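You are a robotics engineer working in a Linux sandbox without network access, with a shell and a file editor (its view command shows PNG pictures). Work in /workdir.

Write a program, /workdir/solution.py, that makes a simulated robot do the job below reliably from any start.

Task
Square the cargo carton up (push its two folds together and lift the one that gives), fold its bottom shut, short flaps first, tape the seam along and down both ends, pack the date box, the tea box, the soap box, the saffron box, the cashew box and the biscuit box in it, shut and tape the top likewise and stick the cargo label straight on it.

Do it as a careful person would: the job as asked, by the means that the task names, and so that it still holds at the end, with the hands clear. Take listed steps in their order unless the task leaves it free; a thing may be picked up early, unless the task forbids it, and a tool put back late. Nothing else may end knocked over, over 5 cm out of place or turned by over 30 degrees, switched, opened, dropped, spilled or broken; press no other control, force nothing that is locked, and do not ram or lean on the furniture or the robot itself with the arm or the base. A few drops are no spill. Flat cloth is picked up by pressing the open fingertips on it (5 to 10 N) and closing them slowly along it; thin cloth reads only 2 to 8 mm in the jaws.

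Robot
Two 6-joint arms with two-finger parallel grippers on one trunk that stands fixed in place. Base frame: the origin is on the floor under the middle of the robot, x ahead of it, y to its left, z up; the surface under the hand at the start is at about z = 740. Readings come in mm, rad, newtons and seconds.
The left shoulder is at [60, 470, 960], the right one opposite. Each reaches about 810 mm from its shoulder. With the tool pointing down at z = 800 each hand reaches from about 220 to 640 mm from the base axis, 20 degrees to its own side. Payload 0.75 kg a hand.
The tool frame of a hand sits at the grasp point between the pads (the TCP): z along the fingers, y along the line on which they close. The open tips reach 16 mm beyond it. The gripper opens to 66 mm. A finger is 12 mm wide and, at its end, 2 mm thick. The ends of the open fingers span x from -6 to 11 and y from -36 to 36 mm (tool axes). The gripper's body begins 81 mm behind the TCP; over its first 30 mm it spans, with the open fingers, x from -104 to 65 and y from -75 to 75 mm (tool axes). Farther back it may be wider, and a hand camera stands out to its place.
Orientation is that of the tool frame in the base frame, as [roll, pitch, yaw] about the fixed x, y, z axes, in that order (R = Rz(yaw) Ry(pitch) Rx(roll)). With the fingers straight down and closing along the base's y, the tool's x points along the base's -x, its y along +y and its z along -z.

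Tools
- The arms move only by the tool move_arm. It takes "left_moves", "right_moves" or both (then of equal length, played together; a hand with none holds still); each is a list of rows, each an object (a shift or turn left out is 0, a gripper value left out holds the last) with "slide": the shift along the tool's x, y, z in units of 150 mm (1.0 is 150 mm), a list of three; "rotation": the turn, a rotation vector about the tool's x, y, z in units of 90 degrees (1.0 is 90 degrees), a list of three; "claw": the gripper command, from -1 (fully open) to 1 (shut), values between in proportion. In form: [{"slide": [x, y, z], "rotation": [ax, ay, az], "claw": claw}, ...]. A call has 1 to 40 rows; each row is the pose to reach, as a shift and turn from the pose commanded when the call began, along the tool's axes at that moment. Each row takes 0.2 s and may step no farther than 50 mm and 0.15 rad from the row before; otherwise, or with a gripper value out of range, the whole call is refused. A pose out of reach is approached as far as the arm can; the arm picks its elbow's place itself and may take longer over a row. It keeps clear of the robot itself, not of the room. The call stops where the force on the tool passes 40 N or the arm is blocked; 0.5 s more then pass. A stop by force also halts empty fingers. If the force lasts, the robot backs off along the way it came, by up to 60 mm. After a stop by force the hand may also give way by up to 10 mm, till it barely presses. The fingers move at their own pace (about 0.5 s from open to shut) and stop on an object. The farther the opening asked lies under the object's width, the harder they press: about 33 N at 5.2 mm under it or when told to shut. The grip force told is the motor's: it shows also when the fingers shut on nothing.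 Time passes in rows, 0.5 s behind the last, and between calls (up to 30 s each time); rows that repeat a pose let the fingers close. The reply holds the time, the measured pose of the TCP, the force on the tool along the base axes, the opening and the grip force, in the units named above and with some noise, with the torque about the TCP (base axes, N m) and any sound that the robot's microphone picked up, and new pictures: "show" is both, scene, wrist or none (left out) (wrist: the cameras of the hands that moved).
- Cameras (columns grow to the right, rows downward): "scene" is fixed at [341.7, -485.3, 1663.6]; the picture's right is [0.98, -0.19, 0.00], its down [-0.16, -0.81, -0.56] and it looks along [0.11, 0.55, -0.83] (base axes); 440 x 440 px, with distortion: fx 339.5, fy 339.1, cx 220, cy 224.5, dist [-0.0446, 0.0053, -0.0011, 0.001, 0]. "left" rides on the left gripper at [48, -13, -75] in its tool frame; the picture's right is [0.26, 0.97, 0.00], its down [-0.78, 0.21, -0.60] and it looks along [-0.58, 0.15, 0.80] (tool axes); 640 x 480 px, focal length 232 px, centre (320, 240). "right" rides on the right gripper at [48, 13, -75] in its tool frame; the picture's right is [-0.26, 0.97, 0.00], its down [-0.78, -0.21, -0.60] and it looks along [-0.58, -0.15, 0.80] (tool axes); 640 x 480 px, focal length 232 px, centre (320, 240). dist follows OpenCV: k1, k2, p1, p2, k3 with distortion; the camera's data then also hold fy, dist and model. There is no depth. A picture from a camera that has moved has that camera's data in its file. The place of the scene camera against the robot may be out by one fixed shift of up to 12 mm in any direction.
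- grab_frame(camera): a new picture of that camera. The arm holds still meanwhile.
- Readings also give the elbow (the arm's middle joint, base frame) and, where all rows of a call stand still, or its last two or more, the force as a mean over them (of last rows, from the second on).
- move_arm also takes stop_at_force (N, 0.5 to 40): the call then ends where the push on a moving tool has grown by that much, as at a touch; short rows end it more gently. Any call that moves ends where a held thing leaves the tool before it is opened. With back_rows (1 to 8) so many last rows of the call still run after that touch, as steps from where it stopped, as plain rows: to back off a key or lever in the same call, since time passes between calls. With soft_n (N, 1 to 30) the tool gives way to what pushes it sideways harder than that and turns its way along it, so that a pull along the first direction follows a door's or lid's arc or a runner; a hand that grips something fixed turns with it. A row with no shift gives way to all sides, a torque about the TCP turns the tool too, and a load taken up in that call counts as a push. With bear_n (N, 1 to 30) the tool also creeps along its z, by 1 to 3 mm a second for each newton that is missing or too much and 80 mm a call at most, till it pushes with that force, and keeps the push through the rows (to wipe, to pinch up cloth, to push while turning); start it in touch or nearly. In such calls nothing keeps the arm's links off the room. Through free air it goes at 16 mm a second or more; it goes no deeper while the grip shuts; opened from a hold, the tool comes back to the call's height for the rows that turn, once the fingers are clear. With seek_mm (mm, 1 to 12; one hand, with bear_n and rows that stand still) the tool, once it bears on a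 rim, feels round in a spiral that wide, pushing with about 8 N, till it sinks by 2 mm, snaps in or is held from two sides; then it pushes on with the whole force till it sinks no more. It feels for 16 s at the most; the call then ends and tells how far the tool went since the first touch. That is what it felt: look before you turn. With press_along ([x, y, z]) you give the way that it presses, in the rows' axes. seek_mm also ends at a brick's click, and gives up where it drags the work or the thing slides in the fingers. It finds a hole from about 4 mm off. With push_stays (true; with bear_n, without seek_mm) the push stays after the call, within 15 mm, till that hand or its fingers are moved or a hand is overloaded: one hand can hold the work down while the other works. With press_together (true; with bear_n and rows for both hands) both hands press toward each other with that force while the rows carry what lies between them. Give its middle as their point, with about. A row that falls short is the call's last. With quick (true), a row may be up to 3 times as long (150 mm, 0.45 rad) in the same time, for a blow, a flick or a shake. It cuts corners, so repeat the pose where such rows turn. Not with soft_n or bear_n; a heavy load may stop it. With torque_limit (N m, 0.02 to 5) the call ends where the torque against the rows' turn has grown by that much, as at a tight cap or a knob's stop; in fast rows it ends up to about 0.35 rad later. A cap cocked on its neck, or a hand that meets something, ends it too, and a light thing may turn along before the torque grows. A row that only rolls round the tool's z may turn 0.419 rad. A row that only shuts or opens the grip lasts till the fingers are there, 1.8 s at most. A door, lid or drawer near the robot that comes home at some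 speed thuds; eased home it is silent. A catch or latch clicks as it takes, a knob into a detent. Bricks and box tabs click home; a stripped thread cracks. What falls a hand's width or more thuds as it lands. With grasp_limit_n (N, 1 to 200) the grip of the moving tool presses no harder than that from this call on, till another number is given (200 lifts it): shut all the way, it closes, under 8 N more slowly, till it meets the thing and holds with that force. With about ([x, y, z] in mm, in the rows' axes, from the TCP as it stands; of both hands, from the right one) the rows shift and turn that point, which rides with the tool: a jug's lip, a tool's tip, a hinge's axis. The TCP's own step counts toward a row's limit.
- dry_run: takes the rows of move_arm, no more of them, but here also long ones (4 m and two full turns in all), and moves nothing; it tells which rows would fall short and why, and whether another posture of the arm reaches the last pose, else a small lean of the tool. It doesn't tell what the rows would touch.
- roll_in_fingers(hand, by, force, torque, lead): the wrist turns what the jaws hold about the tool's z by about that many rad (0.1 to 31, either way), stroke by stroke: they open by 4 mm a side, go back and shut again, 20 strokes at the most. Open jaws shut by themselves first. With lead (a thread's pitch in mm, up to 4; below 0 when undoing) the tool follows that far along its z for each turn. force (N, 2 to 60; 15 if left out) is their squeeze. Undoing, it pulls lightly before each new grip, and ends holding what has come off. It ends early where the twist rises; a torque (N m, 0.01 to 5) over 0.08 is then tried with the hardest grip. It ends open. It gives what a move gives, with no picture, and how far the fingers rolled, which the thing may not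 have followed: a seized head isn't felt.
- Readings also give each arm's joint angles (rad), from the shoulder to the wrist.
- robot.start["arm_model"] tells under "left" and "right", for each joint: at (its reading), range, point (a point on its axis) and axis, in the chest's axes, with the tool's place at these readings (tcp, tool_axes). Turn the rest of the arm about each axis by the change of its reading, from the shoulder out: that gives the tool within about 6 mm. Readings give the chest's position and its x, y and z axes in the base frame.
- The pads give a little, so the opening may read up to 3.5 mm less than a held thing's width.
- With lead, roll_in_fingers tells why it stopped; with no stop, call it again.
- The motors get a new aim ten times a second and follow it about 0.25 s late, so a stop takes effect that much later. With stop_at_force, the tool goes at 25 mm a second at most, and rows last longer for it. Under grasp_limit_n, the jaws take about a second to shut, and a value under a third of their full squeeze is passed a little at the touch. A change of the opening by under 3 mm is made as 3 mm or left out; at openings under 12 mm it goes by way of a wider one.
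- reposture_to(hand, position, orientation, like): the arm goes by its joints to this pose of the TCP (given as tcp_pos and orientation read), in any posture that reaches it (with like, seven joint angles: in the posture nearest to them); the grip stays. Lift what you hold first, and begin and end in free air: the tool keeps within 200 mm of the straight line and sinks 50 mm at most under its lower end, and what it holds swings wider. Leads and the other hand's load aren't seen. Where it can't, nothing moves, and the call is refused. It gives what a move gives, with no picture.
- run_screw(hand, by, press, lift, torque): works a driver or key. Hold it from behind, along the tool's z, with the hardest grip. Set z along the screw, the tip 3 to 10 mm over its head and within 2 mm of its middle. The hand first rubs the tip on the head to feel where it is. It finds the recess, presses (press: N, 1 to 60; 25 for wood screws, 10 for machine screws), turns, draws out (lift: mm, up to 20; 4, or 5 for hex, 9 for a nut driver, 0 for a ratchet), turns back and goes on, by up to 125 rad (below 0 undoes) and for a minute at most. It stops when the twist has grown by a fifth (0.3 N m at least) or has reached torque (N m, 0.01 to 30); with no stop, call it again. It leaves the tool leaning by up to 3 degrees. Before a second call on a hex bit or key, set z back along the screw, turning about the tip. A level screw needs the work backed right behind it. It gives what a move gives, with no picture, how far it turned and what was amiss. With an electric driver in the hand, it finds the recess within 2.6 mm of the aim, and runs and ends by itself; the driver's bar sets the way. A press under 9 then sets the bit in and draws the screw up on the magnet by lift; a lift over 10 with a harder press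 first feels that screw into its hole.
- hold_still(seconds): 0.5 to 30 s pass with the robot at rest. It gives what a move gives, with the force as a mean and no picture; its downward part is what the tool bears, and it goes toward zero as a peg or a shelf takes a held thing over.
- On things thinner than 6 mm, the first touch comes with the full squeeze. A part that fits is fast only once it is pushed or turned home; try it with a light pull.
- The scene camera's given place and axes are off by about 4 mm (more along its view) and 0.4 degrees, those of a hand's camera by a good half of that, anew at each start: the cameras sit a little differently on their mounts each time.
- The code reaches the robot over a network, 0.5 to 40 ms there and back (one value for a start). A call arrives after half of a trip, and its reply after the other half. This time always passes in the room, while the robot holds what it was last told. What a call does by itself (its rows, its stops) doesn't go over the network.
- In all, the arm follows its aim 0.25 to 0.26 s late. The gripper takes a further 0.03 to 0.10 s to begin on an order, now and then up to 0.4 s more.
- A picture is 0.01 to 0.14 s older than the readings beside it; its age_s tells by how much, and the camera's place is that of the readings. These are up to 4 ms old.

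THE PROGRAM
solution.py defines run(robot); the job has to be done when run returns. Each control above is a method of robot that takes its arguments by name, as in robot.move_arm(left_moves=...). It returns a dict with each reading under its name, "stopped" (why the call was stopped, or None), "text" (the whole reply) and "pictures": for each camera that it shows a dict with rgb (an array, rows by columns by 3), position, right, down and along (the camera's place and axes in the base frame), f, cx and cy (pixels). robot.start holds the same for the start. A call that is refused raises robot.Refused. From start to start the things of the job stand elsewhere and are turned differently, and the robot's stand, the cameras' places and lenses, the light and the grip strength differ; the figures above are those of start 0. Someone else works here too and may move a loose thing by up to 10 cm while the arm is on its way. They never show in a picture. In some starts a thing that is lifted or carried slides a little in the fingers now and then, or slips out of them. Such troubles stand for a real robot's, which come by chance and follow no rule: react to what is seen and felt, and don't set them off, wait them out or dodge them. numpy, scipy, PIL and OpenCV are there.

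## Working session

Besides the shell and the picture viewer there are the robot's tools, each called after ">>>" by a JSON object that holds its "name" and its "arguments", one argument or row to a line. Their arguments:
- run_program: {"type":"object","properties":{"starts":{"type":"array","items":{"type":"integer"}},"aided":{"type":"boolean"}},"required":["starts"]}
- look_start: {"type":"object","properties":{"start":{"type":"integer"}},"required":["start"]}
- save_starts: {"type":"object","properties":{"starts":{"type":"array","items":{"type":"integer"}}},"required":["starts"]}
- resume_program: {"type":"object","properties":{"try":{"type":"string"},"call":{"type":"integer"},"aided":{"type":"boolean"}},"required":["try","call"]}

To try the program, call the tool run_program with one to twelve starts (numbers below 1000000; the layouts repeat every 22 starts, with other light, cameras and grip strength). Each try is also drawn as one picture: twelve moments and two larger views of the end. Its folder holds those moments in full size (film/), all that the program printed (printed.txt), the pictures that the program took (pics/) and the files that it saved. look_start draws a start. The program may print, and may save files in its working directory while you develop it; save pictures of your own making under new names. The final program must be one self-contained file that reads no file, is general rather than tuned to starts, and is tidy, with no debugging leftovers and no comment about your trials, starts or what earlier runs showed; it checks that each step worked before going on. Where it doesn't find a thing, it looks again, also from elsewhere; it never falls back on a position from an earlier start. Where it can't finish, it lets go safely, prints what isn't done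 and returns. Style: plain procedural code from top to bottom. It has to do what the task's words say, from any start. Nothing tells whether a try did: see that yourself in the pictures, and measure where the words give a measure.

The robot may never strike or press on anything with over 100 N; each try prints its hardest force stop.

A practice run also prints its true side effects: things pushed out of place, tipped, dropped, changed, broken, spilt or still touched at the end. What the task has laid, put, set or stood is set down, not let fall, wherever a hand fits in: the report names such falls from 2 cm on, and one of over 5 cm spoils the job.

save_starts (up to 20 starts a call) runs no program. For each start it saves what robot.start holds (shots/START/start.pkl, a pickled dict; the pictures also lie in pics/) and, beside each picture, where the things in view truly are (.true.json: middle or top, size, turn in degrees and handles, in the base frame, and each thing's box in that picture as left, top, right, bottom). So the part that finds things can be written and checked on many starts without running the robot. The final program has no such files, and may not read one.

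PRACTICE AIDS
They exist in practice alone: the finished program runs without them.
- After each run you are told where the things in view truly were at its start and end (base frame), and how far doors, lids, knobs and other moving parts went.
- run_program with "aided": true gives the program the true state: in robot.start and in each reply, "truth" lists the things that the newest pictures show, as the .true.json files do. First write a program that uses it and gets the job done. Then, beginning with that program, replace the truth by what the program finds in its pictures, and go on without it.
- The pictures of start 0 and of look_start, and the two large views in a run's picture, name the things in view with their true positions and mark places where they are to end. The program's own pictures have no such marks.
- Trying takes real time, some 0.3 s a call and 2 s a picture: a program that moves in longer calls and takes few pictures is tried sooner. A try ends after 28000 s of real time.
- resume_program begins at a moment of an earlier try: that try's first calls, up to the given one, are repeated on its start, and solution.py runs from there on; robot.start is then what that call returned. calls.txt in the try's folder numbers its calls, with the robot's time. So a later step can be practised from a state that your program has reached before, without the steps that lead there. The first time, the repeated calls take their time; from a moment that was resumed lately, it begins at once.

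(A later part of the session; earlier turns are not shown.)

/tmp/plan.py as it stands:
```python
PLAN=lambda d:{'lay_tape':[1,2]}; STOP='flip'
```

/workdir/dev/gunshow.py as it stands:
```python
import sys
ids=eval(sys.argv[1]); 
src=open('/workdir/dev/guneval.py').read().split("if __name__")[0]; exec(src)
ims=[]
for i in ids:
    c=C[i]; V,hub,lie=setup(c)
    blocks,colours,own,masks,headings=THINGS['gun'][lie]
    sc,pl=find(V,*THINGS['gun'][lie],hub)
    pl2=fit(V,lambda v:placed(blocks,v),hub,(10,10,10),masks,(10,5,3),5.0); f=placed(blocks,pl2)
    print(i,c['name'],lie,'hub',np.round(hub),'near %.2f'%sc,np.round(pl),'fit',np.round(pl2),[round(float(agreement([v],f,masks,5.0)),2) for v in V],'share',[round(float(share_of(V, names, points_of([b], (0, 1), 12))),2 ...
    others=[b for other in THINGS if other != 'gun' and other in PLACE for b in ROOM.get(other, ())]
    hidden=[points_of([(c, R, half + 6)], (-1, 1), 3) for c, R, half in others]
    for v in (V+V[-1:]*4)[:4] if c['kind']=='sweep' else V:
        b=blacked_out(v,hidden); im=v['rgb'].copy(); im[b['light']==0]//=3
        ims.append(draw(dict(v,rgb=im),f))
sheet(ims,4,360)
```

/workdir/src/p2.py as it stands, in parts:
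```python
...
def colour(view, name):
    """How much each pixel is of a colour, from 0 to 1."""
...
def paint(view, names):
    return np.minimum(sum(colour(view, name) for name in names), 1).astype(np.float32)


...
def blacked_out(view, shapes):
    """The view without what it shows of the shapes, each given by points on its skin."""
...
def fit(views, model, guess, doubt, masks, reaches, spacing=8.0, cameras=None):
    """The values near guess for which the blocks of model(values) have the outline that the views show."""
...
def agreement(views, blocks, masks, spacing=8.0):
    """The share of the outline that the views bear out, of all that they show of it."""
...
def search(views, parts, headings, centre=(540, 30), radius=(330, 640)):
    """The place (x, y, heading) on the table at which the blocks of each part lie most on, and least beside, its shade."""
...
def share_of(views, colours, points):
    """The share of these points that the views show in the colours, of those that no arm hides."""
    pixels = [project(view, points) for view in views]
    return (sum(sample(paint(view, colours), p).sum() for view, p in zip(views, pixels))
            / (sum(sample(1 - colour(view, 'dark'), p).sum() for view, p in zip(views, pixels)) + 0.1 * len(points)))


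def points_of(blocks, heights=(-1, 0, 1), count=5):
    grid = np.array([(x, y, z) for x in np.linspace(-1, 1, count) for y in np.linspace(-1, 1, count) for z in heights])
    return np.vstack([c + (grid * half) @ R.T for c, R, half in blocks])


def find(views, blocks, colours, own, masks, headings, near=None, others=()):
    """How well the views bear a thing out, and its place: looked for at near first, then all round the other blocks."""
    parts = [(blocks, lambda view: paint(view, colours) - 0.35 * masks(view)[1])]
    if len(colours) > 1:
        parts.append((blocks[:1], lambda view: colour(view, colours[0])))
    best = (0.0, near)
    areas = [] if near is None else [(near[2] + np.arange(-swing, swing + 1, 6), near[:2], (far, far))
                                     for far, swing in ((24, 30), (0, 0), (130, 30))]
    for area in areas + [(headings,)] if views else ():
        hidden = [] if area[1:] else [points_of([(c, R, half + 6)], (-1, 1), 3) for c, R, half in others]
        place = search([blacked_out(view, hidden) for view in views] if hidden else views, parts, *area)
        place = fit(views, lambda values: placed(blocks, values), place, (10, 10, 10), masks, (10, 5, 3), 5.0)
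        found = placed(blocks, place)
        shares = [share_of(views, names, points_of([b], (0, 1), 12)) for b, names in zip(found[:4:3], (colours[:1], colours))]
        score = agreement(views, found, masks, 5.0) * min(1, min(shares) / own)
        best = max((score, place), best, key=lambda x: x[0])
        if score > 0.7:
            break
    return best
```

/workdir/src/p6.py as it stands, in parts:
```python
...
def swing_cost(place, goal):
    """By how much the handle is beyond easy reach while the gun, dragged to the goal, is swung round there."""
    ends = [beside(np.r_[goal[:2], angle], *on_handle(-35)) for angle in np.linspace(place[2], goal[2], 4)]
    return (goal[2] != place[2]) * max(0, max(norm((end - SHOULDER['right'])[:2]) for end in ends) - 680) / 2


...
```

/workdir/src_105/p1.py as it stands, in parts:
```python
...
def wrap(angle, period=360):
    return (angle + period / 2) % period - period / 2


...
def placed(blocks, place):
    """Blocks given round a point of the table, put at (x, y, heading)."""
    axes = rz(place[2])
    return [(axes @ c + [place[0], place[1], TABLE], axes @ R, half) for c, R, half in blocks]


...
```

View /workdir/v.png

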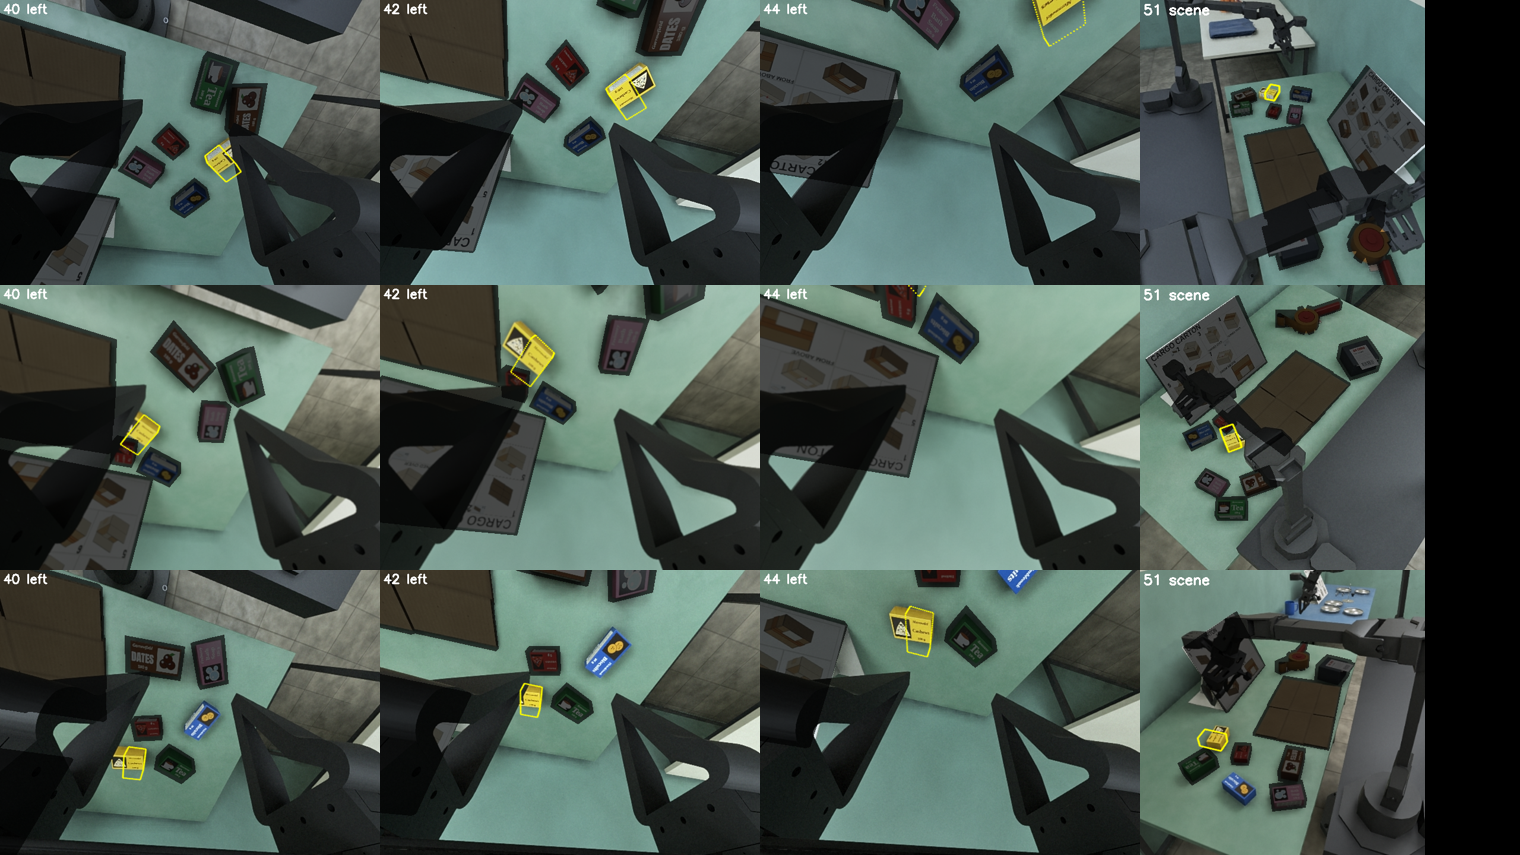

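```bash
cd /workdir && cat > /tmp/e.py <<'E'
s=open('/workdir/src/p2.py').read()
a=s.index('def find(views')
s=s[:a]+'''def find(views, blocks, colours, own, masks, headings, near=None, others=()):
    """How well the views bear a thing out, and its place: looked for at near first, then all round the other blocks."""
    def parts(against):
        whole = [(blocks, lambda view: paint(view, colours) - against * masks(view)[1])]
        return whole + [(blocks[:1], lambda view: colour(view, colours[0]))] if colours[1:] else whole

    def areas():
        for far, swing in () if near is None else ((24, 30), (0, 0), (130, 30)):
            yield near[2] + np.arange(-swing, swing + 1, 6), near[:2], (far, far)
        hidden = [points_of([(c, R, half + 6)], (-1, 1), 3) for c, R, half in others]
        rough = search([blacked_out(view, hidden) for view in views], parts(0.35), headings)
        yield [angle for angle in headings if abs(wrap(angle - rough[2], 2 * headings[-1] + 20)) <= 90], rough[:2], (36, 36)

    best = (0.0, near)
    for area in areas() if views else ():
        place = fit(views, lambda values: placed(blocks, values), search(views, parts(1), *area), (10, 10, 10), masks, (10, 5, 3), 5.0)
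        found = placed(blocks, place)
        shares = [share_of(views, names, points_of([b], (0, 1), 12)) for b, names in zip(found[:4:3], (colours[:1], colours))]
        score = agreement(views, found, masks, 5.0) * min(1, min(shares) / own)
        best = max((score, place), best, key=lambda x: x[0])
        if score > 0.7:
            break
    return best


'''
s=s.replace("yield [angle for angle in headings if abs(wrap(angle - rough[2], 2 * headings[-1] + 20)) <= 90], rough[:2], (36, 36)","yield sorted(headings, key=lambda angle: abs(wrap(angle - rough[2])))[:18], rough[:2], (36, 36)")
open('/workdir/src/p2.py','w').write(s)
E
python3 /tmp/e.py; python3 dev/surveyeval.py; python3 dev/guneval.py "kind=='sweep'"
```

```text
. | . | . | . | . | . | . | . | . | . | . | . | 092_90 0.78 [647 154  -2] !! cashew 0.75 l1 d0 | . | . | . | . | . | . | . | . | . | . | . | . | . | . | . | . | . | . | . | . | . | .
1 084_start14 165 sweep 0 3 0.38 14 -174 False 12.2
3 084_start14 173 sweep 0 0 0.5 3 0 True 13.2
5 084_start14 181 sweep 0 2 0.22 10 4 False 11.8
19 091_start67 200 sweep 1 0 0.0 189 152 False 11.7
29 091_start70 181 sweep 1 3 0.11 37 160 False 12.6
54 094_start81 195 sweep 4 4 0.17 20 19 False 13.1
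83 105_start110 193 sweep 3 3 0.57 9 -1 True 12.3
85 105_start110 202 sweep 3 3 0.59 7 -1 True 12.7
n 34 good>.6 26 good>.42 29 wrong>.42 0 wrong>.6 0 time 8.9
```

```bash
cd /workdir && grep -n "def locate" -A14 dev/harness.py | cut -c1-220; cat dev/b.sh; (time python3 dev/dr.py 0,3,5 2>&1 | grep -c FAIL) 2>&1 | head -3
```

```text
#!/bin/bash
# usage: b.sh 'SHOW={..};RESUME=(..);STOP=..' [extra files] : builds the dev solution
cd /workdir; o="$1"; shift
{ cat src/p?.py; cat dev/harness.py; echo "SHOW={};RESUME=None;STOP=None;EXP={}"; [ -f dev/probes.py ] && cat dev/probes.py; echo "$o"; for f in "$@"; do cat $f; done; } > solution.py
python3 -m py_compile solution.py
0

real	0m0.688s
```

```bash
cd /workdir && grep -n "locate" dev/harness.py dev/probes.py | cut -c1-330; python3 dev/dr.py 0,3 2>&1 | tail -5 | cut -c1-200
```

```text
dev/probes.py:16:_locate = locate
dev/probes.py:17:def locate(name, *a, **k):
dev/probes.py:18:    n0 = H['n']; r = _locate(name, *a, **k); t = H['truth'].get({'gun': 'red tape gun', 'label': 'cargo label', 'carton': 'cargo carton'}.get(name, name + ' box')); err = np.zeros(3)
dev/probes.py:20:    if H['n'] > n0 or norm(err) > 7 or 6 < r < np.inf: say('locate', name, PLACE[name], 'off %.0f' % r, 'err', err, 'calls', H['n'] - n0)
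                       ~~~~~~^^^^^^
  File "/workdir/src/p2.py", line 53, in camera
    offsets = (cal or CAL)[view['name']]
                           ~~~~^^^^^^^^
TypeError: 'int' object is not subscriptable
```

```bash
cd /workdir && sed -n 16,21p dev/probes.py | cut -c1-420; python3 dev/dr.py 0 2>&1 | tail -22 | cut -c1-160; grep -n "find\b\|search" dev/dr.py | cut -c1-200
```

```text
_locate = locate
def locate(name, *a, **k):
    n0 = H['n']; r = _locate(name, *a, **k); t = H['truth'].get({'gun': 'red tape gun', 'label': 'cargo label', 'carton': 'cargo carton'}.get(name, name + ' box')); err = np.zeros(3)
    if t: err = np.r_[PLACE[name][:2] + H['gauge'][:2] - (np.array(t['handles'][0]) + rz(PLACE[name][2]) @ HUB if name == 'gun' else t['centre'])[:2], wrap(PLACE[name][2] - t['yaw'] - 90 * (name in ('label', 'carton')), 180)]
    if H['n'] > n0 or norm(err) > 7 or 6 < r < np.inf: say('locate', name, PLACE[name], 'off %.0f' % r, 'err', err, 'calls', H['n'] - n0)
    return r
Traceback (most recent call last):
  File "/workdir/dev/dr.py", line 59, in <module>
    D['stage']=name; step()
                     ~~~~^^
  File "/workdir/src/p3.py", line 138, in survey
    by_the_wall = search(views, [(LEAFLET, lambda view: colour(view, 'white'))], range(-25, 26, 5), (720, 0), (140, 400))
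  File "/workdir/src/p2.py", line 226, in search
    pixels = [project(view, grid(centre, cells + margin, TABLE + z)) for view in views]
              ~~~~~~~^^^^^^^^^^^^^^^^^^^^^^^^^^^^^^^^^^^^^^^^^^^^^^^
  File "/workdir/src/p2.py", line 61, in project
    eye, axes = cam or camera(view)
                       ~~~~~~^^^^^^
  File "/workdir/src/p2.py", line 53, in camera
    offsets = (cal or CAL)[view['name']]
                           ~~~~^^^^^^^^
TypeError: 'int' object is not subscriptable
41:def find(views,blocks,*a):
```

```bash
cd /workdir && sed -i 's/^def find(views,blocks,\*a):/def search(*a): return np.zeros(3)\ndef find(views,blocks,*a):/' dev/dr.py && sed -i "s/rz(PLACE\[name\]\[2\]) @ HUB if name/rz(PLACE[name][2]) @ GUN_LIES[LIE['gun']][0] @ HUB if name/; s/say('locate', name, PLACE\[name\], 'off/say('locate', name, 'lie', LIE.get(name), PLACE[name], 'off/" dev/probes.py && python3 dev/dr.py 0,3,5 2>&1 | grep -c "FAIL\|Error"; awk 'length>140' src/p?.py | wc -l; echo "PLAN=lambda d:{'lay_tape':[1]}; STOP='flip'" > /tmp/plan.py; dev/b.sh "SHOW={}" dev/x2.py /tmp/plan.py
```

```text
1
0
```

>>> {"name": "run_program", "arguments": {
  "starts": [128,142,135,110,88,67,70,78,81,57,113,126],
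  "aided": true
}}

```text
start 128: the program ran to its end; ended at 2508 s after 577 calls; force stops 0; side effects: none; picture: runs/106_start128/film.png
truly, at the start (base frame, mm): cargo carton middle [383.0, 102.0, 742.0], turned -86.0 degrees; date box middle [331.0, 334.0, 758.0], turned 96.0 degrees; cargo carton inside top [339.0, 99.0, 828.0], turned -86.0 degrees; tea box middle [611.0, 442.0, 760.0], turned 66.0 degrees; soap box middle [308.0, 450.0, 755.0], turned -153.0 degrees; saffron box middle [509.0, 341.0, 751.0], turned -74.0 degrees; cashew box middle [619.0, 306.0, 759.0], turned 99.0 degrees; biscuit box middle [453.0, 475.0, 757.0], turned -20.0 degrees; cargo label middle [292.0, -286.0, 815.0], turned -101.0 degrees; cargo carton back bottom flap middle [300.0, -74.0, 752.0], turned to 0.0 degrees (shut 90.0, open 0.0); cargo carton back wall middle [394.0, -68.0, 752.0], turned to 178.0 degrees (shut 90.0, open 0.0); cargo carton front bottom flap middle [289.0, 96.0, 742.0], turned to 0.0 degrees (shut 90.0, open 0.0); cargo carton left bottom flap middle [291.0, 131.0, 749.0], turned to 0.0 degrees (shut 90.0, open 0.0); cargo carton left wall middle [381.0, 137.0, 749.0], turned to 2.0 degrees (shut 90.0, open 0.0); cargo carton back top flap middle [488.0, -62.0, 752.0], turned to 0.0 degrees (shut 90.0, open 0.0); cargo carton front top flap middle [477.0, 108.0, 742.0], turned to 0.0 degrees (shut 90.0, open 0.0)
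truly, at the end (base frame, mm): cargo carton middle [355.0, -106.0, 876.0], turned -32.0 degrees; date box middle [331.0, 334.0, 758.0], turned 96.0 degrees; cargo carton inside top [400.0, -32.0, 921.0], turned -32.0 degrees; tea box middle [611.0, 442.0, 760.0], turned 66.0 degrees; soap box middle [308.0, 450.0, 755.0], turned -153.0 degrees; saffron box middle [509.0, 341.0, 751.0], turned -74.0 degrees; cashew box middle [619.0, 306.0, 759.0], turned 99.0 degrees; biscuit box middle [453.0, 475.0, 757.0], turned -20.0 degrees; cargo label middle [292.0, -286.0, 815.0], turned -101.0 degrees; cargo carton right bottom flap middle [471.0, -74.0, 923.0], turned to 90.0 degrees (shut 90.0, open 0.0); cargo carton right wall middle [507.0, -98.0, 876.0], turned to 87.7 degrees (shut 90.0, open 0.0); cargo carton front bottom flap middle [377.0, -69.0, 927.0], turned to 90.2 degrees (shut 90.0, open 0.0); cargo carton back bottom flap middle [429.0, 1.0, 927.0], turned to 90.3 degrees (shut 90.0, open 0.0); cargo carton right top flap middle [506.0, -98.0, 787.0], turned to -0.0 degrees (shut 90.0, open 0.0); cargo carton back wall middle [451.0, 38.0, 876.0], turned to 92.3 degrees (shut 90.0, open 0.0); cargo carton left bottom flap middle [335.0, 6.0, 923.0], turned to 90.0 degrees (shut 90.0, open 0.0)
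truly, parts that move: cargo carton back bottom flap turns from 90 (shut) to 0 (open) degrees: 0 at the start, -2.6 to 90.3 on the way, 90.3 at the end; cargo carton back wall turns from 90 (shut) to 0 (open) degrees: 178 at the start, 45 to 178 on the way, 92.3 at the end; cargo carton front bottom flap turns from 90 (shut) to 0 (open) degrees: 0 at the start, -1.5 to 90.3 on the way, 90.2 at the end; cargo carton left bottom flap turns from 90 (shut) to 0 (open) degrees: 0 at the start, 0 to 116 on the way, 90 at the end; cargo carton left wall turns from 90 (shut) to 0 (open) degrees: 2 at the start, 2 to 135 on the way, 87.7 at the end; cargo carton back top flap turns from 90 (shut) to 0 (open) degrees: 0 at the start, -1.8 to 0.1 on the way, 0.1 at the end; cargo carton front top flap turns from 90 (shut) to 0 (open) degrees: 0 at the start, 0 to 5.3 on the way, 1.3 at the end; cargo carton left top flap turns from 90 (shut) to 0 (open) degrees: 0 at the start, 0 to 0 on the way, 0 at the end
Taping is broken off, as the tape gun slipped.

start 142: the program ran to its end; ended at 902 s after 274 calls; force stops 0; side effects: none; picture: runs/106_start142/film.png
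truly, at the start (base frame, mm): cargo carton middle [464.0, 135.0, 742.0], turned -80.0 degrees; date box middle [304.0, 358.0, 758.0], turned 167.0 degrees; cargo carton inside top [420.0, 128.0, 828.0], turned -80.0 degrees; tea box middle [302.0, 529.0, 760.0], turned 18.0 degrees; soap box middle [516.0, 559.0, 755.0], turned 137.0 degrees; saffron box middle [488.0, 325.0, 751.0], turned -160.0 degrees; cashew box middle [672.0, 368.0, 759.0], turned -86.0 degrees; biscuit box middle [462.0, 410.0, 757.0], turned -14.0 degrees; cargo label middle [356.0, -259.0, 815.0], turned -108.0 degrees; cargo carton back bottom flap middle [400.0, -48.0, 752.0], turned to 0.0 degrees (shut 90.0, open 0.0); cargo carton front bottom flap middle [372.0, 119.0, 742.0], turned to 0.0 degrees (shut 90.0, open 0.0); cargo carton left bottom flap middle [370.0, 155.0, 749.0], turned to 0.0 degrees (shut 90.0, open 0.0); cargo carton back wall middle [492.0, -33.0, 752.0], turned to 178.0 degrees (shut 90.0, open 0.0); cargo carton left wall middle [459.0, 170.0, 749.0], turned to 2.0 degrees (shut 90.0, open 0.0); label feeder middle [381.0, -267.0, 777.0], turned -108.0 degrees; cargo carton back top flap middle [585.0, -17.0, 752.0], turned to 0.0 degrees (shut 90.0, open 0.0)
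truly, at the end (base frame, mm): cargo carton middle [351.0, -101.0, 876.0], turned -32.0 degrees; date box middle [304.0, 358.0, 758.0], turned 167.0 degrees; cargo carton inside top [398.0, -28.0, 921.0], turned -32.0 degrees; tea box middle [302.0, 529.0, 760.0], turned 18.0 degrees; soap box middle [516.0, 559.0, 755.0], turned 137.0 degrees; saffron box middle [488.0, 325.0, 751.0], turned -160.0 degrees; cashew box middle [672.0, 368.0, 759.0], turned -86.0 degrees; biscuit box middle [462.0, 410.0, 757.0], turned -14.0 degrees; cargo label middle [356.0, -259.0, 815.0], turned -108.0 degrees; cargo carton right bottom flap middle [467.0, -71.0, 923.0], turned to 90.0 degrees (shut 90.0, open 0.0); cargo carton right wall middle [503.0, -95.0, 876.0], turned to 87.8 degrees (shut 90.0, open 0.0); cargo carton front bottom flap middle [374.0, -65.0, 927.0], turned to 90.2 degrees (shut 90.0, open 0.0); cargo carton back bottom flap middle [426.0, 5.0, 927.0], turned to 90.3 degrees (shut 90.0, open 0.0); cargo carton right top flap middle [503.0, -95.0, 787.0], turned to 0.0 degrees (shut 90.0, open 0.0); label feeder middle [381.0, -267.0, 777.0], turned -108.0 degrees; cargo carton back wall middle [450.0, 42.0, 876.0], turned to 92.2 degrees (shut 90.0, open 0.0)
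truly, parts that move: cargo carton back bottom flap turns from 90 (shut) to 0 (open) degrees: 0 at the start, -2.7 to 90.3 on the way, 90.3 at the end; cargo carton front bottom flap turns from 90 (shut) to 0 (open) degrees: 0 at the start, -1.5 to 90.3 on the way, 90.2 at the end; cargo carton left bottom flap turns from 90 (shut) to 0 (open) degrees: 0 at the start, 0 to 113.3 on the way, 90 at the end; cargo carton back wall turns from 90 (shut) to 0 (open) degrees: 178 at the start, 45 to 178 on the way, 92.2 at the end; cargo carton left wall turns from 90 (shut) to 0 (open) degrees: 2 at the start, 2 to 135 on the way, 87.8 at the end; cargo carton back top flap turns from 90 (shut) to 0 (open) degrees: 0 at the start, -1.4 to 0 on the way, -1.3 at the end; cargo carton left top flap turns from 90 (shut) to 0 (open) degrees: 0 at the start, 0 to 0 on the way, 0 at the end; cargo carton front top flap turns from 90 (shut) to 0 (open) degrees: 0 at the start, 0 to 4.1 on the way, 1.2 at the end
Taping is broken off, as the tape gun slipped.

start 135: the program ran to its end; ended at 977 s after 305 calls; force stops 0; side effects: none; picture: runs/106_start135/film.png
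truly, at the start (base frame, mm): cargo carton middle [370.0, 135.0, 742.0], turned -90.0 degrees; date box middle [521.0, 504.0, 758.0], turned 2.0 degrees; cargo carton inside top [325.0, 135.0, 828.0], turned -90.0 degrees; tea box middle [239.0, 525.0, 760.0], turned 174.0 degrees; soap box middle [248.0, 326.0, 755.0], turned -170.0 degrees; saffron box middle [358.0, 539.0, 751.0], turned 24.0 degrees; cashew box middle [583.0, 352.0, 759.0], turned -19.0 degrees; biscuit box middle [385.0, 344.0, 757.0], turned 34.0 degrees; cargo label middle [270.0, -265.0, 815.0], turned -90.0 degrees; cargo carton back bottom flap middle [276.0, -35.0, 752.0], turned to 0.0 degrees (shut 90.0, open 0.0); cargo carton back wall middle [370.0, -35.0, 752.0], turned to 178.0 degrees (shut 90.0, open 0.0); cargo carton front bottom flap middle [276.0, 135.0, 742.0], turned to 0.0 degrees (shut 90.0, open 0.0); cargo carton left bottom flap middle [280.0, 170.0, 749.0], turned to 0.0 degrees (shut 90.0, open 0.0); cargo carton back top flap middle [464.0, -35.0, 752.0], turned to 0.0 degrees (shut 90.0, open 0.0); cargo carton left wall middle [370.0, 170.0, 749.0], turned to 2.0 degrees (shut 90.0, open 0.0); cargo carton front top flap middle [464.0, 135.0, 742.0], turned to 0.0 degrees (shut 90.0, open 0.0)
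truly, at the end (base frame, mm): cargo carton middle [343.0, -103.0, 876.0], turned -34.0 degrees; date box middle [521.0, 504.0, 758.0], turned 2.0 degrees; cargo carton inside top [392.0, -31.0, 921.0], turned -34.0 degrees; tea box middle [239.0, 525.0, 760.0], turned 174.0 degrees; soap box middle [248.0, 326.0, 755.0], turned -170.0 degrees; saffron box middle [358.0, 539.0, 751.0], turned 24.0 degrees; cashew box middle [583.0, 352.0, 759.0], turned -19.0 degrees; biscuit box middle [385.0, 344.0, 757.0], turned 34.0 degrees; cargo label middle [270.0, -265.0, 815.0], turned -90.0 degrees; cargo carton right bottom flap middle [460.0, -76.0, 923.0], turned to 90.0 degrees (shut 90.0, open 0.0); cargo carton right wall middle [495.0, -102.0, 876.0], turned to 87.9 degrees (shut 90.0, open 0.0); cargo carton front bottom flap middle [367.0, -67.0, 927.0], turned to 90.2 degrees (shut 90.0, open 0.0); cargo carton back bottom flap middle [421.0, 1.0, 927.0], turned to 90.3 degrees (shut 90.0, open 0.0); cargo carton right top flap middle [495.0, -102.0, 787.0], turned to 0.1 degrees (shut 90.0, open 0.0); red tape gun middle [522.0, -373.0, 769.0], turned 80.0 degrees; cargo carton back wall middle [446.0, 37.0, 876.0], turned to 92.1 degrees (shut 90.0, open 0.0)
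truly, parts that move: cargo carton back bottom flap turns from 90 (shut) to 0 (open) degrees: 0 at the start, -2.7 to 90.3 on the way, 90.3 at the end; cargo carton back wall turns from 90 (shut) to 0 (open) degrees: 178 at the start, 45 to 178 on the way, 92.1 at the end; cargo carton front bottom flap turns from 90 (shut) to 0 (open) degrees: 0 at the start, -1.5 to 90.3 on the way, 90.2 at the end; cargo carton left bottom flap turns from 90 (shut) to 0 (open) degrees: 0 at the start, 0 to 110.1 on the way, 90 at the end; cargo carton back top flap turns from 90 (shut) to 0 (open) degrees: 0 at the start, -1.9 to 0.8 on the way, 0.8 at the end; cargo carton left wall turns from 90 (shut) to 0 (open) degrees: 2 at the start, 2 to 108.8 on the way, 87.9 at the end; cargo carton front top flap turns from 90 (shut) to 0 (open) degrees: 0 at the start, 0 to 5.5 on the way, -0 at the end; cargo carton left top flap turns from 90 (shut) to 0 (open) degrees: 0 at the start, 0 to 0 on the way, 0 at the end
Taping is broken off, as the tape gun slipped.

start 110: the program ran to its end; ended at 860 s after 308 calls; force stops 0; side effects: none; picture: runs/106_start110/film.png
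truly, at the start (base frame, mm): cargo carton middle [427.0, 107.0, 742.0], turned -73.0 degrees; date box middle [347.0, 339.0, 758.0], turned -76.0 degrees; cargo carton inside top [385.0, 94.0, 828.0], turned -73.0 degrees; tea box middle [352.0, 494.0, 760.0], turned -90.0 degrees; soap box middle [657.0, 161.0, 755.0], turned 98.0 degrees; saffron box middle [480.0, 331.0, 751.0], turned -47.0 degrees; cashew box middle [605.0, 279.0, 759.0], turned 175.0 degrees; biscuit box middle [533.0, 547.0, 757.0], turned 87.0 degrees; cargo label middle [360.0, -310.0, 815.0], turned -65.0 degrees; cargo carton front bottom flap middle [338.0, 80.0, 742.0], turned to 0.0 degrees (shut 90.0, open 0.0); cargo carton back bottom flap middle [387.0, -83.0, 752.0], turned to 0.0 degrees (shut 90.0, open 0.0); cargo carton left bottom flap middle [331.0, 115.0, 749.0], turned to 0.0 degrees (shut 90.0, open 0.0); cargo carton back wall middle [477.0, -55.0, 752.0], turned to 178.0 degrees (shut 90.0, open 0.0); cargo carton left wall middle [417.0, 141.0, 749.0], turned to 2.0 degrees (shut 90.0, open 0.0); cargo carton left top flap middle [503.0, 167.0, 749.0], turned to 0.0 degrees (shut 90.0, open 0.0); cargo carton front top flap middle [517.0, 135.0, 742.0], turned to 0.0 degrees (shut 90.0, open 0.0)
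truly, at the end (base frame, mm): cargo carton middle [335.0, -111.0, 876.0], turned -31.0 degrees; date box middle [347.0, 339.0, 758.0], turned -76.0 degrees; cargo carton inside top [381.0, -37.0, 921.0], turned -31.0 degrees; tea box middle [352.0, 494.0, 760.0], turned -90.0 degrees; soap box middle [657.0, 161.0, 755.0], turned 98.0 degrees; saffron box middle [480.0, 331.0, 751.0], turned -47.0 degrees; cashew box middle [605.0, 279.0, 759.0], turned 175.0 degrees; biscuit box middle [533.0, 547.0, 757.0], turned 87.0 degrees; cargo label middle [360.0, -310.0, 815.0], turned -65.0 degrees; cargo carton right wall middle [487.0, -102.0, 876.0], turned to 87.8 degrees (shut 90.0, open 0.0); cargo carton right bottom flap middle [451.0, -78.0, 923.0], turned to 90.0 degrees (shut 90.0, open 0.0); cargo carton front bottom flap middle [358.0, -74.0, 927.0], turned to 90.2 degrees (shut 90.0, open 0.0); cargo carton right top flap middle [487.0, -102.0, 787.0], turned to -0.0 degrees (shut 90.0, open 0.0); cargo carton back bottom flap middle [409.0, -3.0, 927.0], turned to 90.3 degrees (shut 90.0, open 0.0); label feeder middle [383.0, -299.0, 777.0], turned -65.0 degrees; red tape gun middle [560.0, -389.0, 769.0], turned 92.0 degrees
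truly, parts that move: cargo carton front bottom flap turns from 90 (shut) to 0 (open) degrees: 0 at the start, -1.5 to 90.3 on the way, 90.2 at the end; cargo carton back bottom flap turns from 90 (shut) to 0 (open) degrees: 0 at the start, -2.5 to 90.3 on the way, 90.3 at the end; cargo carton left bottom flap turns from 90 (shut) to 0 (open) degrees: 0 at the start, 0 to 113.6 on the way, 90 at the end; cargo carton back wall turns from 90 (shut) to 0 (open) degrees: 178 at the start, 45 to 178 on the way, 92.2 at the end; cargo carton left wall turns from 90 (shut) to 0 (open) degrees: 2 at the start, 2 to 107.1 on the way, 87.8 at the end; cargo carton left top flap turns from 90 (shut) to 0 (open) degrees: 0 at the start, 0 to 0 on the way, 0 at the end; cargo carton front top flap turns from 90 (shut) to 0 (open) degrees: 0 at the start, 0 to 10.3 on the way, 0.9 at the end; cargo carton back top flap turns from 90 (shut) to 0 (open) degrees: 0 at the start, -5.7 to 0.6 on the way, 0.6 at the end
Taping is broken off, as the tape gun slipped.

start 88: the program ran to its end; ended at 733 s after 301 calls; force stops 0; side effects: none; picture: runs/106_start88/film.png
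truly, at the start (base frame, mm): cargo carton middle [427.0, 107.0, 742.0], turned -73.0 degrees; date box middle [347.0, 339.0, 758.0], turned -76.0 degrees; cargo carton inside top [385.0, 94.0, 828.0], turned -73.0 degrees; tea box middle [352.0, 494.0, 760.0], turned -90.0 degrees; soap box middle [657.0, 161.0, 755.0], turned 98.0 degrees; saffron box middle [480.0, 331.0, 751.0], turned -47.0 degrees; cashew box middle [605.0, 279.0, 759.0], turned 175.0 degrees; biscuit box middle [533.0, 547.0, 757.0], turned 87.0 degrees; cargo label middle [360.0, -310.0, 815.0], turned -65.0 degrees; cargo carton front bottom flap middle [338.0, 80.0, 742.0], turned to 0.0 degrees (shut 90.0, open 0.0); cargo carton left bottom flap middle [331.0, 115.0, 749.0], turned to 0.0 degrees (shut 90.0, open 0.0); cargo carton back bottom flap middle [387.0, -83.0, 752.0], turned to 0.0 degrees (shut 90.0, open 0.0); cargo carton left wall middle [417.0, 141.0, 749.0], turned to 2.0 degrees (shut 90.0, open 0.0); cargo carton back wall middle [477.0, -55.0, 752.0], turned to 178.0 degrees (shut 90.0, open 0.0); cargo carton left top flap middle [503.0, 167.0, 749.0], turned to 0.0 degrees (shut 90.0, open 0.0); cargo carton front top flap middle [517.0, 135.0, 742.0], turned to 0.0 degrees (shut 90.0, open 0.0)
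truly, at the end (base frame, mm): cargo carton middle [339.0, -102.0, 876.0], turned -33.0 degrees; date box middle [347.0, 339.0, 758.0], turned -76.0 degrees; cargo carton inside top [387.0, -30.0, 921.0], turned -33.0 degrees; tea box middle [352.0, 494.0, 760.0], turned -90.0 degrees; soap box middle [657.0, 161.0, 755.0], turned 98.0 degrees; saffron box middle [480.0, 331.0, 751.0], turned -47.0 degrees; cashew box middle [605.0, 279.0, 759.0], turned 175.0 degrees; biscuit box middle [533.0, 547.0, 757.0], turned 87.0 degrees; cargo label middle [360.0, -310.0, 815.0], turned -65.0 degrees; cargo carton right wall middle [492.0, -97.0, 876.0], turned to 87.7 degrees (shut 90.0, open 0.0); cargo carton right bottom flap middle [456.0, -73.0, 923.0], turned to 90.0 degrees (shut 90.0, open 0.0); cargo carton front bottom flap middle [363.0, -66.0, 927.0], turned to 90.2 degrees (shut 90.0, open 0.0); cargo carton right top flap middle [492.0, -98.0, 787.0], turned to -0.0 degrees (shut 90.0, open 0.0); cargo carton back bottom flap middle [416.0, 4.0, 927.0], turned to 90.3 degrees (shut 90.0, open 0.0); label feeder middle [383.0, -299.0, 777.0], turned -65.0 degrees; red tape gun middle [563.0, -388.0, 769.0], turned 95.0 degrees
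truly, parts that move: cargo carton front bottom flap turns from 90 (shut) to 0 (open) degrees: 0 at the start, -1.5 to 90.3 on the way, 90.2 at the end; cargo carton left bottom flap turns from 90 (shut) to 0 (open) degrees: 0 at the start, 0 to 111.5 on the way, 90 at the end; cargo carton back bottom flap turns from 90 (shut) to 0 (open) degrees: 0 at the start, -2.5 to 90.3 on the way, 90.3 at the end; cargo carton left wall turns from 90 (shut) to 0 (open) degrees: 2 at the start, 2 to 135 on the way, 87.7 at the end; cargo carton back wall turns from 90 (shut) to 0 (open) degrees: 178 at the start, 45 to 178 on the way, 92.3 at the end; cargo carton left top flap turns from 90 (shut) to 0 (open) degrees: 0 at the start, 0 to 0 on the way, 0 at the end; cargo carton front top flap turns from 90 (shut) to 0 (open) degrees: 0 at the start, 0 to 5.9 on the way, 1.7 at the end; cargo carton back top flap turns from 90 (shut) to 0 (open) degrees: 0 at the start, -2.2 to 1.7 on the way, 1.7 at the end
Taping is broken off, as the tape gun slipped.

start 67: the program ran to its end; ended at 749 s after 266 calls; force stops 0; side effects: none; picture: runs/106_start67/film.png
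truly, at the start (base frame, mm): cargo carton middle [430.0, 120.0, 742.0], turned -99.0 degrees; date box middle [340.0, 359.0, 758.0], turned -89.0 degrees; cargo carton inside top [386.0, 127.0, 828.0], turned -99.0 degrees; tea box middle [338.0, 503.0, 760.0], turned 104.0 degrees; soap box middle [477.0, 490.0, 755.0], turned -65.0 degrees; saffron box middle [623.0, 468.0, 751.0], turned 160.0 degrees; cashew box middle [508.0, 305.0, 759.0], turned 14.0 degrees; biscuit box middle [724.0, 366.0, 757.0], turned -143.0 degrees; cargo label middle [371.0, -295.0, 815.0], turned -60.0 degrees; cargo carton back bottom flap middle [311.0, -34.0, 752.0], turned to 0.0 degrees (shut 90.0, open 0.0); cargo carton right bottom flap middle [310.0, -69.0, 745.0], turned to -0.0 degrees (shut 90.0, open 0.0); cargo carton back wall middle [404.0, -48.0, 752.0], turned to 178.0 degrees (shut 90.0, open 0.0); cargo carton front bottom flap middle [337.0, 134.0, 742.0], turned to 0.0 degrees (shut 90.0, open 0.0); cargo carton right wall middle [399.0, -83.0, 745.0], turned to 2.0 degrees (shut 90.0, open 0.0); cargo carton left bottom flap middle [346.0, 168.0, 749.0], turned to 0.0 degrees (shut 90.0, open 0.0); cargo carton left wall middle [435.0, 155.0, 749.0], turned to 2.0 degrees (shut 90.0, open 0.0)
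truly, at the end (base frame, mm): cargo carton middle [349.0, -108.0, 876.0], turned -31.0 degrees; date box middle [340.0, 359.0, 758.0], turned -89.0 degrees; cargo carton inside top [394.0, -34.0, 921.0], turned -31.0 degrees; tea box middle [338.0, 503.0, 760.0], turned 104.0 degrees; soap box middle [477.0, 490.0, 755.0], turned -65.0 degrees; saffron box middle [623.0, 468.0, 751.0], turned 160.0 degrees; cashew box middle [508.0, 305.0, 759.0], turned 14.0 degrees; biscuit box middle [724.0, 366.0, 757.0], turned -143.0 degrees; cargo label middle [371.0, -295.0, 815.0], turned -60.0 degrees; cargo carton right bottom flap middle [465.0, -75.0, 923.0], turned to 90.0 degrees (shut 90.0, open 0.0); cargo carton right wall middle [501.0, -99.0, 876.0], turned to 87.8 degrees (shut 90.0, open 0.0); cargo carton front bottom flap middle [371.0, -71.0, 927.0], turned to 90.2 degrees (shut 90.0, open 0.0); cargo carton back bottom flap middle [422.0, 0.0, 927.0], turned to 90.3 degrees (shut 90.0, open 0.0); cargo carton right top flap middle [501.0, -99.0, 787.0], turned to -0.0 degrees (shut 90.0, open 0.0); label feeder middle [393.0, -282.0, 777.0], turned -60.0 degrees; cargo carton back wall middle [444.0, 37.0, 876.0], turned to 92.2 degrees (shut 90.0, open 0.0)
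truly, parts that move: cargo carton back bottom flap turns from 90 (shut) to 0 (open) degrees: 0 at the start, -3.2 to 90.3 on the way, 90.3 at the end; cargo carton right bottom flap turns from 90 (shut) to 0 (open) degrees: -0 at the start, -0 to 111.8 on the way, 90 at the end; cargo carton back wall turns from 90 (shut) to 0 (open) degrees: 178 at the start, 45 to 178 on the way, 92.2 at the end; cargo carton front bottom flap turns from 90 (shut) to 0 (open) degrees: 0 at the start, -1.5 to 90.3 on the way, 90.2 at the end; cargo carton right wall turns from 90 (shut) to 0 (open) degrees: 2 at the start, 2 to 135 on the way, 87.8 at the end; cargo carton left bottom flap turns from 90 (shut) to 0 (open) degrees: 0 at the start, 0 to 111.6 on the way, 90 at the end; cargo carton left wall turns from 90 (shut) to 0 (open) degrees: 2 at the start, 2 to 111.4 on the way, 87.8 at the end; cargo carton left top flap turns from 90 (shut) to 0 (open) degrees: 0 at the start, 0 to 0 on the way, 0 at the end
Taping is broken off, as the tape gun slipped.

start 70: the program ran to its end; ended at 1079 s after 319 calls; force stops 0; side effects: none; picture: runs/106_start70/film.png
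truly, at the start (base frame, mm): cargo carton middle [420.0, 135.0, 742.0], turned -90.0 degrees; date box middle [324.0, 538.0, 758.0], turned -164.0 degrees; cargo carton inside top [375.0, 135.0, 828.0], turned -90.0 degrees; tea box middle [292.0, 448.0, 760.0], turned 0.0 degrees; soap box middle [536.0, 332.0, 755.0], turned 65.0 degrees; saffron box middle [446.0, 390.0, 751.0], turned 57.0 degrees; cashew box middle [449.0, 533.0, 759.0], turned -35.0 degrees; biscuit box middle [617.0, 482.0, 757.0], turned -31.0 degrees; cargo label middle [320.0, -265.0, 815.0], turned -90.0 degrees; cargo carton back bottom flap middle [326.0, -35.0, 752.0], turned to 0.0 degrees (shut 90.0, open 0.0); cargo carton right bottom flap middle [330.0, -70.0, 745.0], turned to -0.0 degrees (shut 90.0, open 0.0); cargo carton back wall middle [420.0, -35.0, 752.0], turned to 178.0 degrees (shut 90.0, open 0.0); cargo carton front bottom flap middle [326.0, 135.0, 742.0], turned to 0.0 degrees (shut 90.0, open 0.0); cargo carton right wall middle [420.0, -70.0, 745.0], turned to 2.0 degrees (shut 90.0, open 0.0); cargo carton left bottom flap middle [330.0, 170.0, 749.0], turned to 0.0 degrees (shut 90.0, open 0.0); cargo carton left wall middle [420.0, 170.0, 749.0], turned to 2.0 degrees (shut 90.0, open 0.0)
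truly, at the end (base frame, mm): cargo carton middle [351.0, -101.0, 876.0], turned -35.0 degrees; date box middle [324.0, 538.0, 758.0], turned -164.0 degrees; cargo carton inside top [401.0, -30.0, 921.0], turned -35.0 degrees; tea box middle [292.0, 448.0, 760.0], turned 0.0 degrees; soap box middle [536.0, 332.0, 755.0], turned 65.0 degrees; saffron box middle [446.0, 390.0, 751.0], turned 57.0 degrees; cashew box middle [449.0, 533.0, 759.0], turned -35.0 degrees; biscuit box middle [617.0, 482.0, 757.0], turned -31.0 degrees; cargo label middle [320.0, -265.0, 815.0], turned -90.0 degrees; cargo carton right wall middle [503.0, -102.0, 876.0], turned to 88.4 degrees (shut 90.0, open 0.0); cargo carton right bottom flap middle [468.0, -76.0, 923.0], turned to 90.0 degrees (shut 90.0, open 0.0); cargo carton front bottom flap middle [376.0, -66.0, 927.0], turned to 90.2 degrees (shut 90.0, open 0.0); cargo carton right top flap middle [502.0, -102.0, 787.0], turned to -0.0 degrees (shut 90.0, open 0.0); cargo carton back bottom flap middle [430.0, 3.0, 927.0], turned to 90.3 degrees (shut 90.0, open 0.0); label feeder middle [346.0, -265.0, 777.0], turned -90.0 degrees; red tape gun middle [575.0, -376.0, 769.0], turned 79.0 degrees
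truly, parts that move: cargo carton back bottom flap turns from 90 (shut) to 0 (open) degrees: 0 at the start, -2.6 to 90.3 on the way, 90.3 at the end; cargo carton right bottom flap turns from 90 (shut) to 0 (open) degrees: -0 at the start, -0 to 112 on the way, 90 at the end; cargo carton back wall turns from 90 (shut) to 0 (open) degrees: 178 at the start, 45 to 178 on the way, 91.6 at the end; cargo carton front bottom flap turns from 90 (shut) to 0 (open) degrees: 0 at the start, -1.5 to 90.3 on the way, 90.2 at the end; cargo carton right wall turns from 90 (shut) to 0 (open) degrees: 2 at the start, 2 to 135 on the way, 88.4 at the end; cargo carton left bottom flap turns from 90 (shut) to 0 (open) degrees: 0 at the start, 0 to 113 on the way, 90 at the end; cargo carton left wall turns from 90 (shut) to 0 (open) degrees: 2 at the start, 2 to 107.6 on the way, 88.4 at the end; cargo carton left top flap turns from 90 (shut) to 0 (open) degrees: 0 at the start, 0 to 0 on the way, 0 at the end
Taping is broken off, as the tape gun slipped.

start 78: the program ran to its end; ended at 903 s after 282 calls; force stops 0; side effects: none; picture: runs/106_start78/film.png
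truly, at the start (base frame, mm): cargo carton middle [376.0, 77.0, 742.0], turned -76.0 degrees; date box middle [337.0, 308.0, 758.0], turned -19.0 degrees; cargo carton inside top [333.0, 66.0, 828.0], turned -76.0 degrees; tea box middle [338.0, 442.0, 760.0], turned -9.0 degrees; soap box middle [393.0, 540.0, 755.0], turned -132.0 degrees; saffron box middle [554.0, 480.0, 751.0], turned -97.0 degrees; cashew box middle [465.0, 319.0, 759.0], turned -86.0 degrees; biscuit box middle [614.0, 360.0, 757.0], turned 22.0 degrees; cargo label middle [321.0, -319.0, 815.0], turned -60.0 degrees; cargo carton front bottom flap middle [285.0, 53.0, 742.0], turned to 0.0 degrees (shut 90.0, open 0.0); cargo carton left bottom flap middle [280.0, 88.0, 749.0], turned to 0.0 degrees (shut 90.0, open 0.0); cargo carton back bottom flap middle [327.0, -111.0, 752.0], turned to 0.0 degrees (shut 90.0, open 0.0); cargo carton left wall middle [367.0, 111.0, 749.0], turned to 2.0 degrees (shut 90.0, open 0.0); cargo carton back wall middle [418.0, -88.0, 752.0], turned to 178.0 degrees (shut 90.0, open 0.0); cargo carton left top flap middle [454.0, 133.0, 749.0], turned to 0.0 degrees (shut 90.0, open 0.0); cargo carton front top flap middle [467.0, 100.0, 742.0], turned to 0.0 degrees (shut 90.0, open 0.0)
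truly, at the end (base frame, mm): cargo carton middle [347.0, -100.0, 876.0], turned -33.0 degrees; date box middle [337.0, 308.0, 758.0], turned -19.0 degrees; cargo carton inside top [395.0, -28.0, 921.0], turned -33.0 degrees; tea box middle [338.0, 442.0, 760.0], turned -9.0 degrees; soap box middle [393.0, 540.0, 755.0], turned -132.0 degrees; saffron box middle [554.0, 480.0, 751.0], turned -97.0 degrees; cashew box middle [465.0, 319.0, 759.0], turned -86.0 degrees; biscuit box middle [614.0, 360.0, 757.0], turned 22.0 degrees; cargo label middle [321.0, -319.0, 815.0], turned -60.0 degrees; cargo carton right wall middle [499.0, -96.0, 876.0], turned to 88.5 degrees (shut 90.0, open 0.0); cargo carton right bottom flap middle [463.0, -71.0, 923.0], turned to 90.0 degrees (shut 90.0, open 0.0); cargo carton front bottom flap middle [371.0, -64.0, 927.0], turned to 90.2 degrees (shut 90.0, open 0.0); cargo carton right top flap middle [498.0, -96.0, 787.0], turned to -0.0 degrees (shut 90.0, open 0.0); cargo carton back bottom flap middle [422.0, 7.0, 927.0], turned to 90.3 degrees (shut 90.0, open 0.0); cargo carton back wall middle [446.0, 43.0, 876.0], turned to 91.5 degrees (shut 90.0, open 0.0); red tape gun middle [553.0, -412.0, 769.0], turned 103.0 degrees
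truly, parts that move: cargo carton front bottom flap turns from 90 (shut) to 0 (open) degrees: 0 at the start, -1.5 to 90.3 on the way, 90.2 at the end; cargo carton left bottom flap turns from 90 (shut) to 0 (open) degrees: 0 at the start, 0 to 116.7 on the way, 90 at the end; cargo carton back bottom flap turns from 90 (shut) to 0 (open) degrees: 0 at the start, -2.3 to 90.3 on the way, 90.3 at the end; cargo carton left wall turns from 90 (shut) to 0 (open) degrees: 2 at the start, 2 to 105.6 on the way, 88.5 at the end; cargo carton back wall turns from 90 (shut) to 0 (open) degrees: 178 at the start, 45 to 178 on the way, 91.5 at the end; cargo carton left top flap turns from 90 (shut) to 0 (open) degrees: 0 at the start, 0 to 0 on the way, 0 at the end; cargo carton front top flap turns from 90 (shut) to 0 (open) degrees: 0 at the start, 0 to 5.8 on the way, 1.9 at the end; cargo carton back top flap turns from 90 (shut) to 0 (open) degrees: 0 at the start, -1.4 to 0.1 on the way, 0.1 at the end
Taping is broken off, as the tape gun slipped.

start 81: the program ran to its end; ended at 1551 s after 380 calls; force stops 0; side effects: none; picture: runs/106_start81/film.png
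truly, at the start (base frame, mm): cargo carton middle [370.0, 135.0, 742.0], turned -90.0 degrees; date box middle [543.0, 393.0, 758.0], turned -116.0 degrees; cargo carton inside top [325.0, 135.0, 828.0], turned -90.0 degrees; tea box middle [430.0, 392.0, 760.0], turned 12.0 degrees; soap box middle [392.0, 303.0, 755.0], turned -179.0 degrees; saffron box middle [273.0, 359.0, 751.0], turned 15.0 degrees; cashew box middle [484.0, 522.0, 759.0], turned -122.0 degrees; biscuit box middle [263.0, 542.0, 757.0], turned -77.0 degrees; cargo label middle [270.0, -265.0, 815.0], turned -90.0 degrees; cargo carton back bottom flap middle [276.0, -35.0, 752.0], turned to 0.0 degrees (shut 90.0, open 0.0); cargo carton front bottom flap middle [276.0, 135.0, 742.0], turned to 0.0 degrees (shut 90.0, open 0.0); cargo carton left bottom flap middle [280.0, 170.0, 749.0], turned to 0.0 degrees (shut 90.0, open 0.0); cargo carton back wall middle [370.0, -35.0, 752.0], turned to 178.0 degrees (shut 90.0, open 0.0); cargo carton left wall middle [370.0, 170.0, 749.0], turned to 2.0 degrees (shut 90.0, open 0.0); cargo carton back top flap middle [464.0, -35.0, 752.0], turned to 0.0 degrees (shut 90.0, open 0.0); cargo carton front top flap middle [464.0, 135.0, 742.0], turned to 0.0 degrees (shut 90.0, open 0.0)
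truly, at the end (base frame, mm): cargo carton middle [334.0, -100.0, 876.0], turned -33.0 degrees; date box middle [543.0, 393.0, 758.0], turned -116.0 degrees; cargo carton inside top [381.0, -27.0, 921.0], turned -33.0 degrees; tea box middle [430.0, 392.0, 760.0], turned 12.0 degrees; soap box middle [392.0, 303.0, 755.0], turned -179.0 degrees; saffron box middle [273.0, 359.0, 751.0], turned 15.0 degrees; cashew box middle [484.0, 522.0, 759.0], turned -122.0 degrees; biscuit box middle [263.0, 542.0, 757.0], turned -77.0 degrees; cargo label middle [270.0, -265.0, 815.0], turned -90.0 degrees; cargo carton right bottom flap middle [450.0, -70.0, 923.0], turned to 90.0 degrees (shut 90.0, open 0.0); cargo carton right wall middle [486.0, -95.0, 876.0], turned to 87.8 degrees (shut 90.0, open 0.0); cargo carton front bottom flap middle [357.0, -64.0, 927.0], turned to 90.2 degrees (shut 90.0, open 0.0); cargo carton back bottom flap middle [410.0, 6.0, 927.0], turned to 90.3 degrees (shut 90.0, open 0.0); cargo carton right top flap middle [486.0, -95.0, 787.0], turned to 0.1 degrees (shut 90.0, open 0.0); cargo carton back wall middle [433.0, 42.0, 876.0], turned to 92.2 degrees (shut 90.0, open 0.0); cargo carton left bottom flap middle [316.0, 12.0, 923.0], turned to 90.0 degrees (shut 90.0, open 0.0)
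truly, parts that move: cargo carton back bottom flap turns from 90 (shut) to 0 (open) degrees: 0 at the start, -2.6 to 90.3 on the way, 90.3 at the end; cargo carton front bottom flap turns from 90 (shut) to 0 (open) degrees: 0 at the start, -1.5 to 90.3 on the way, 90.2 at the end; cargo carton left bottom flap turns from 90 (shut) to 0 (open) degrees: 0 at the start, 0 to 113 on the way, 90 at the end; cargo carton back wall turns from 90 (shut) to 0 (open) degrees: 178 at the start, 45 to 178 on the way, 92.2 at the end; cargo carton left wall turns from 90 (shut) to 0 (open) degrees: 2 at the start, 2 to 106.5 on the way, 87.7 at the end; cargo carton back top flap turns from 90 (shut) to 0 (open) degrees: 0 at the start, -2.2 to 0.7 on the way, 0.7 at the end; cargo carton front top flap turns from 90 (shut) to 0 (open) degrees: 0 at the start, 0 to 7.3 on the way, 0.1 at the end; cargo carton left top flap turns from 90 (shut) to 0 (open) degrees: 0 at the start, 0 to 0 on the way, 0 at the end
Taping is broken off, as the tape gun slipped.

start 57: the program ran to its end; ended at 784 s after 290 calls; force stops 0; side effects: none; picture: runs/106_start57/film.png
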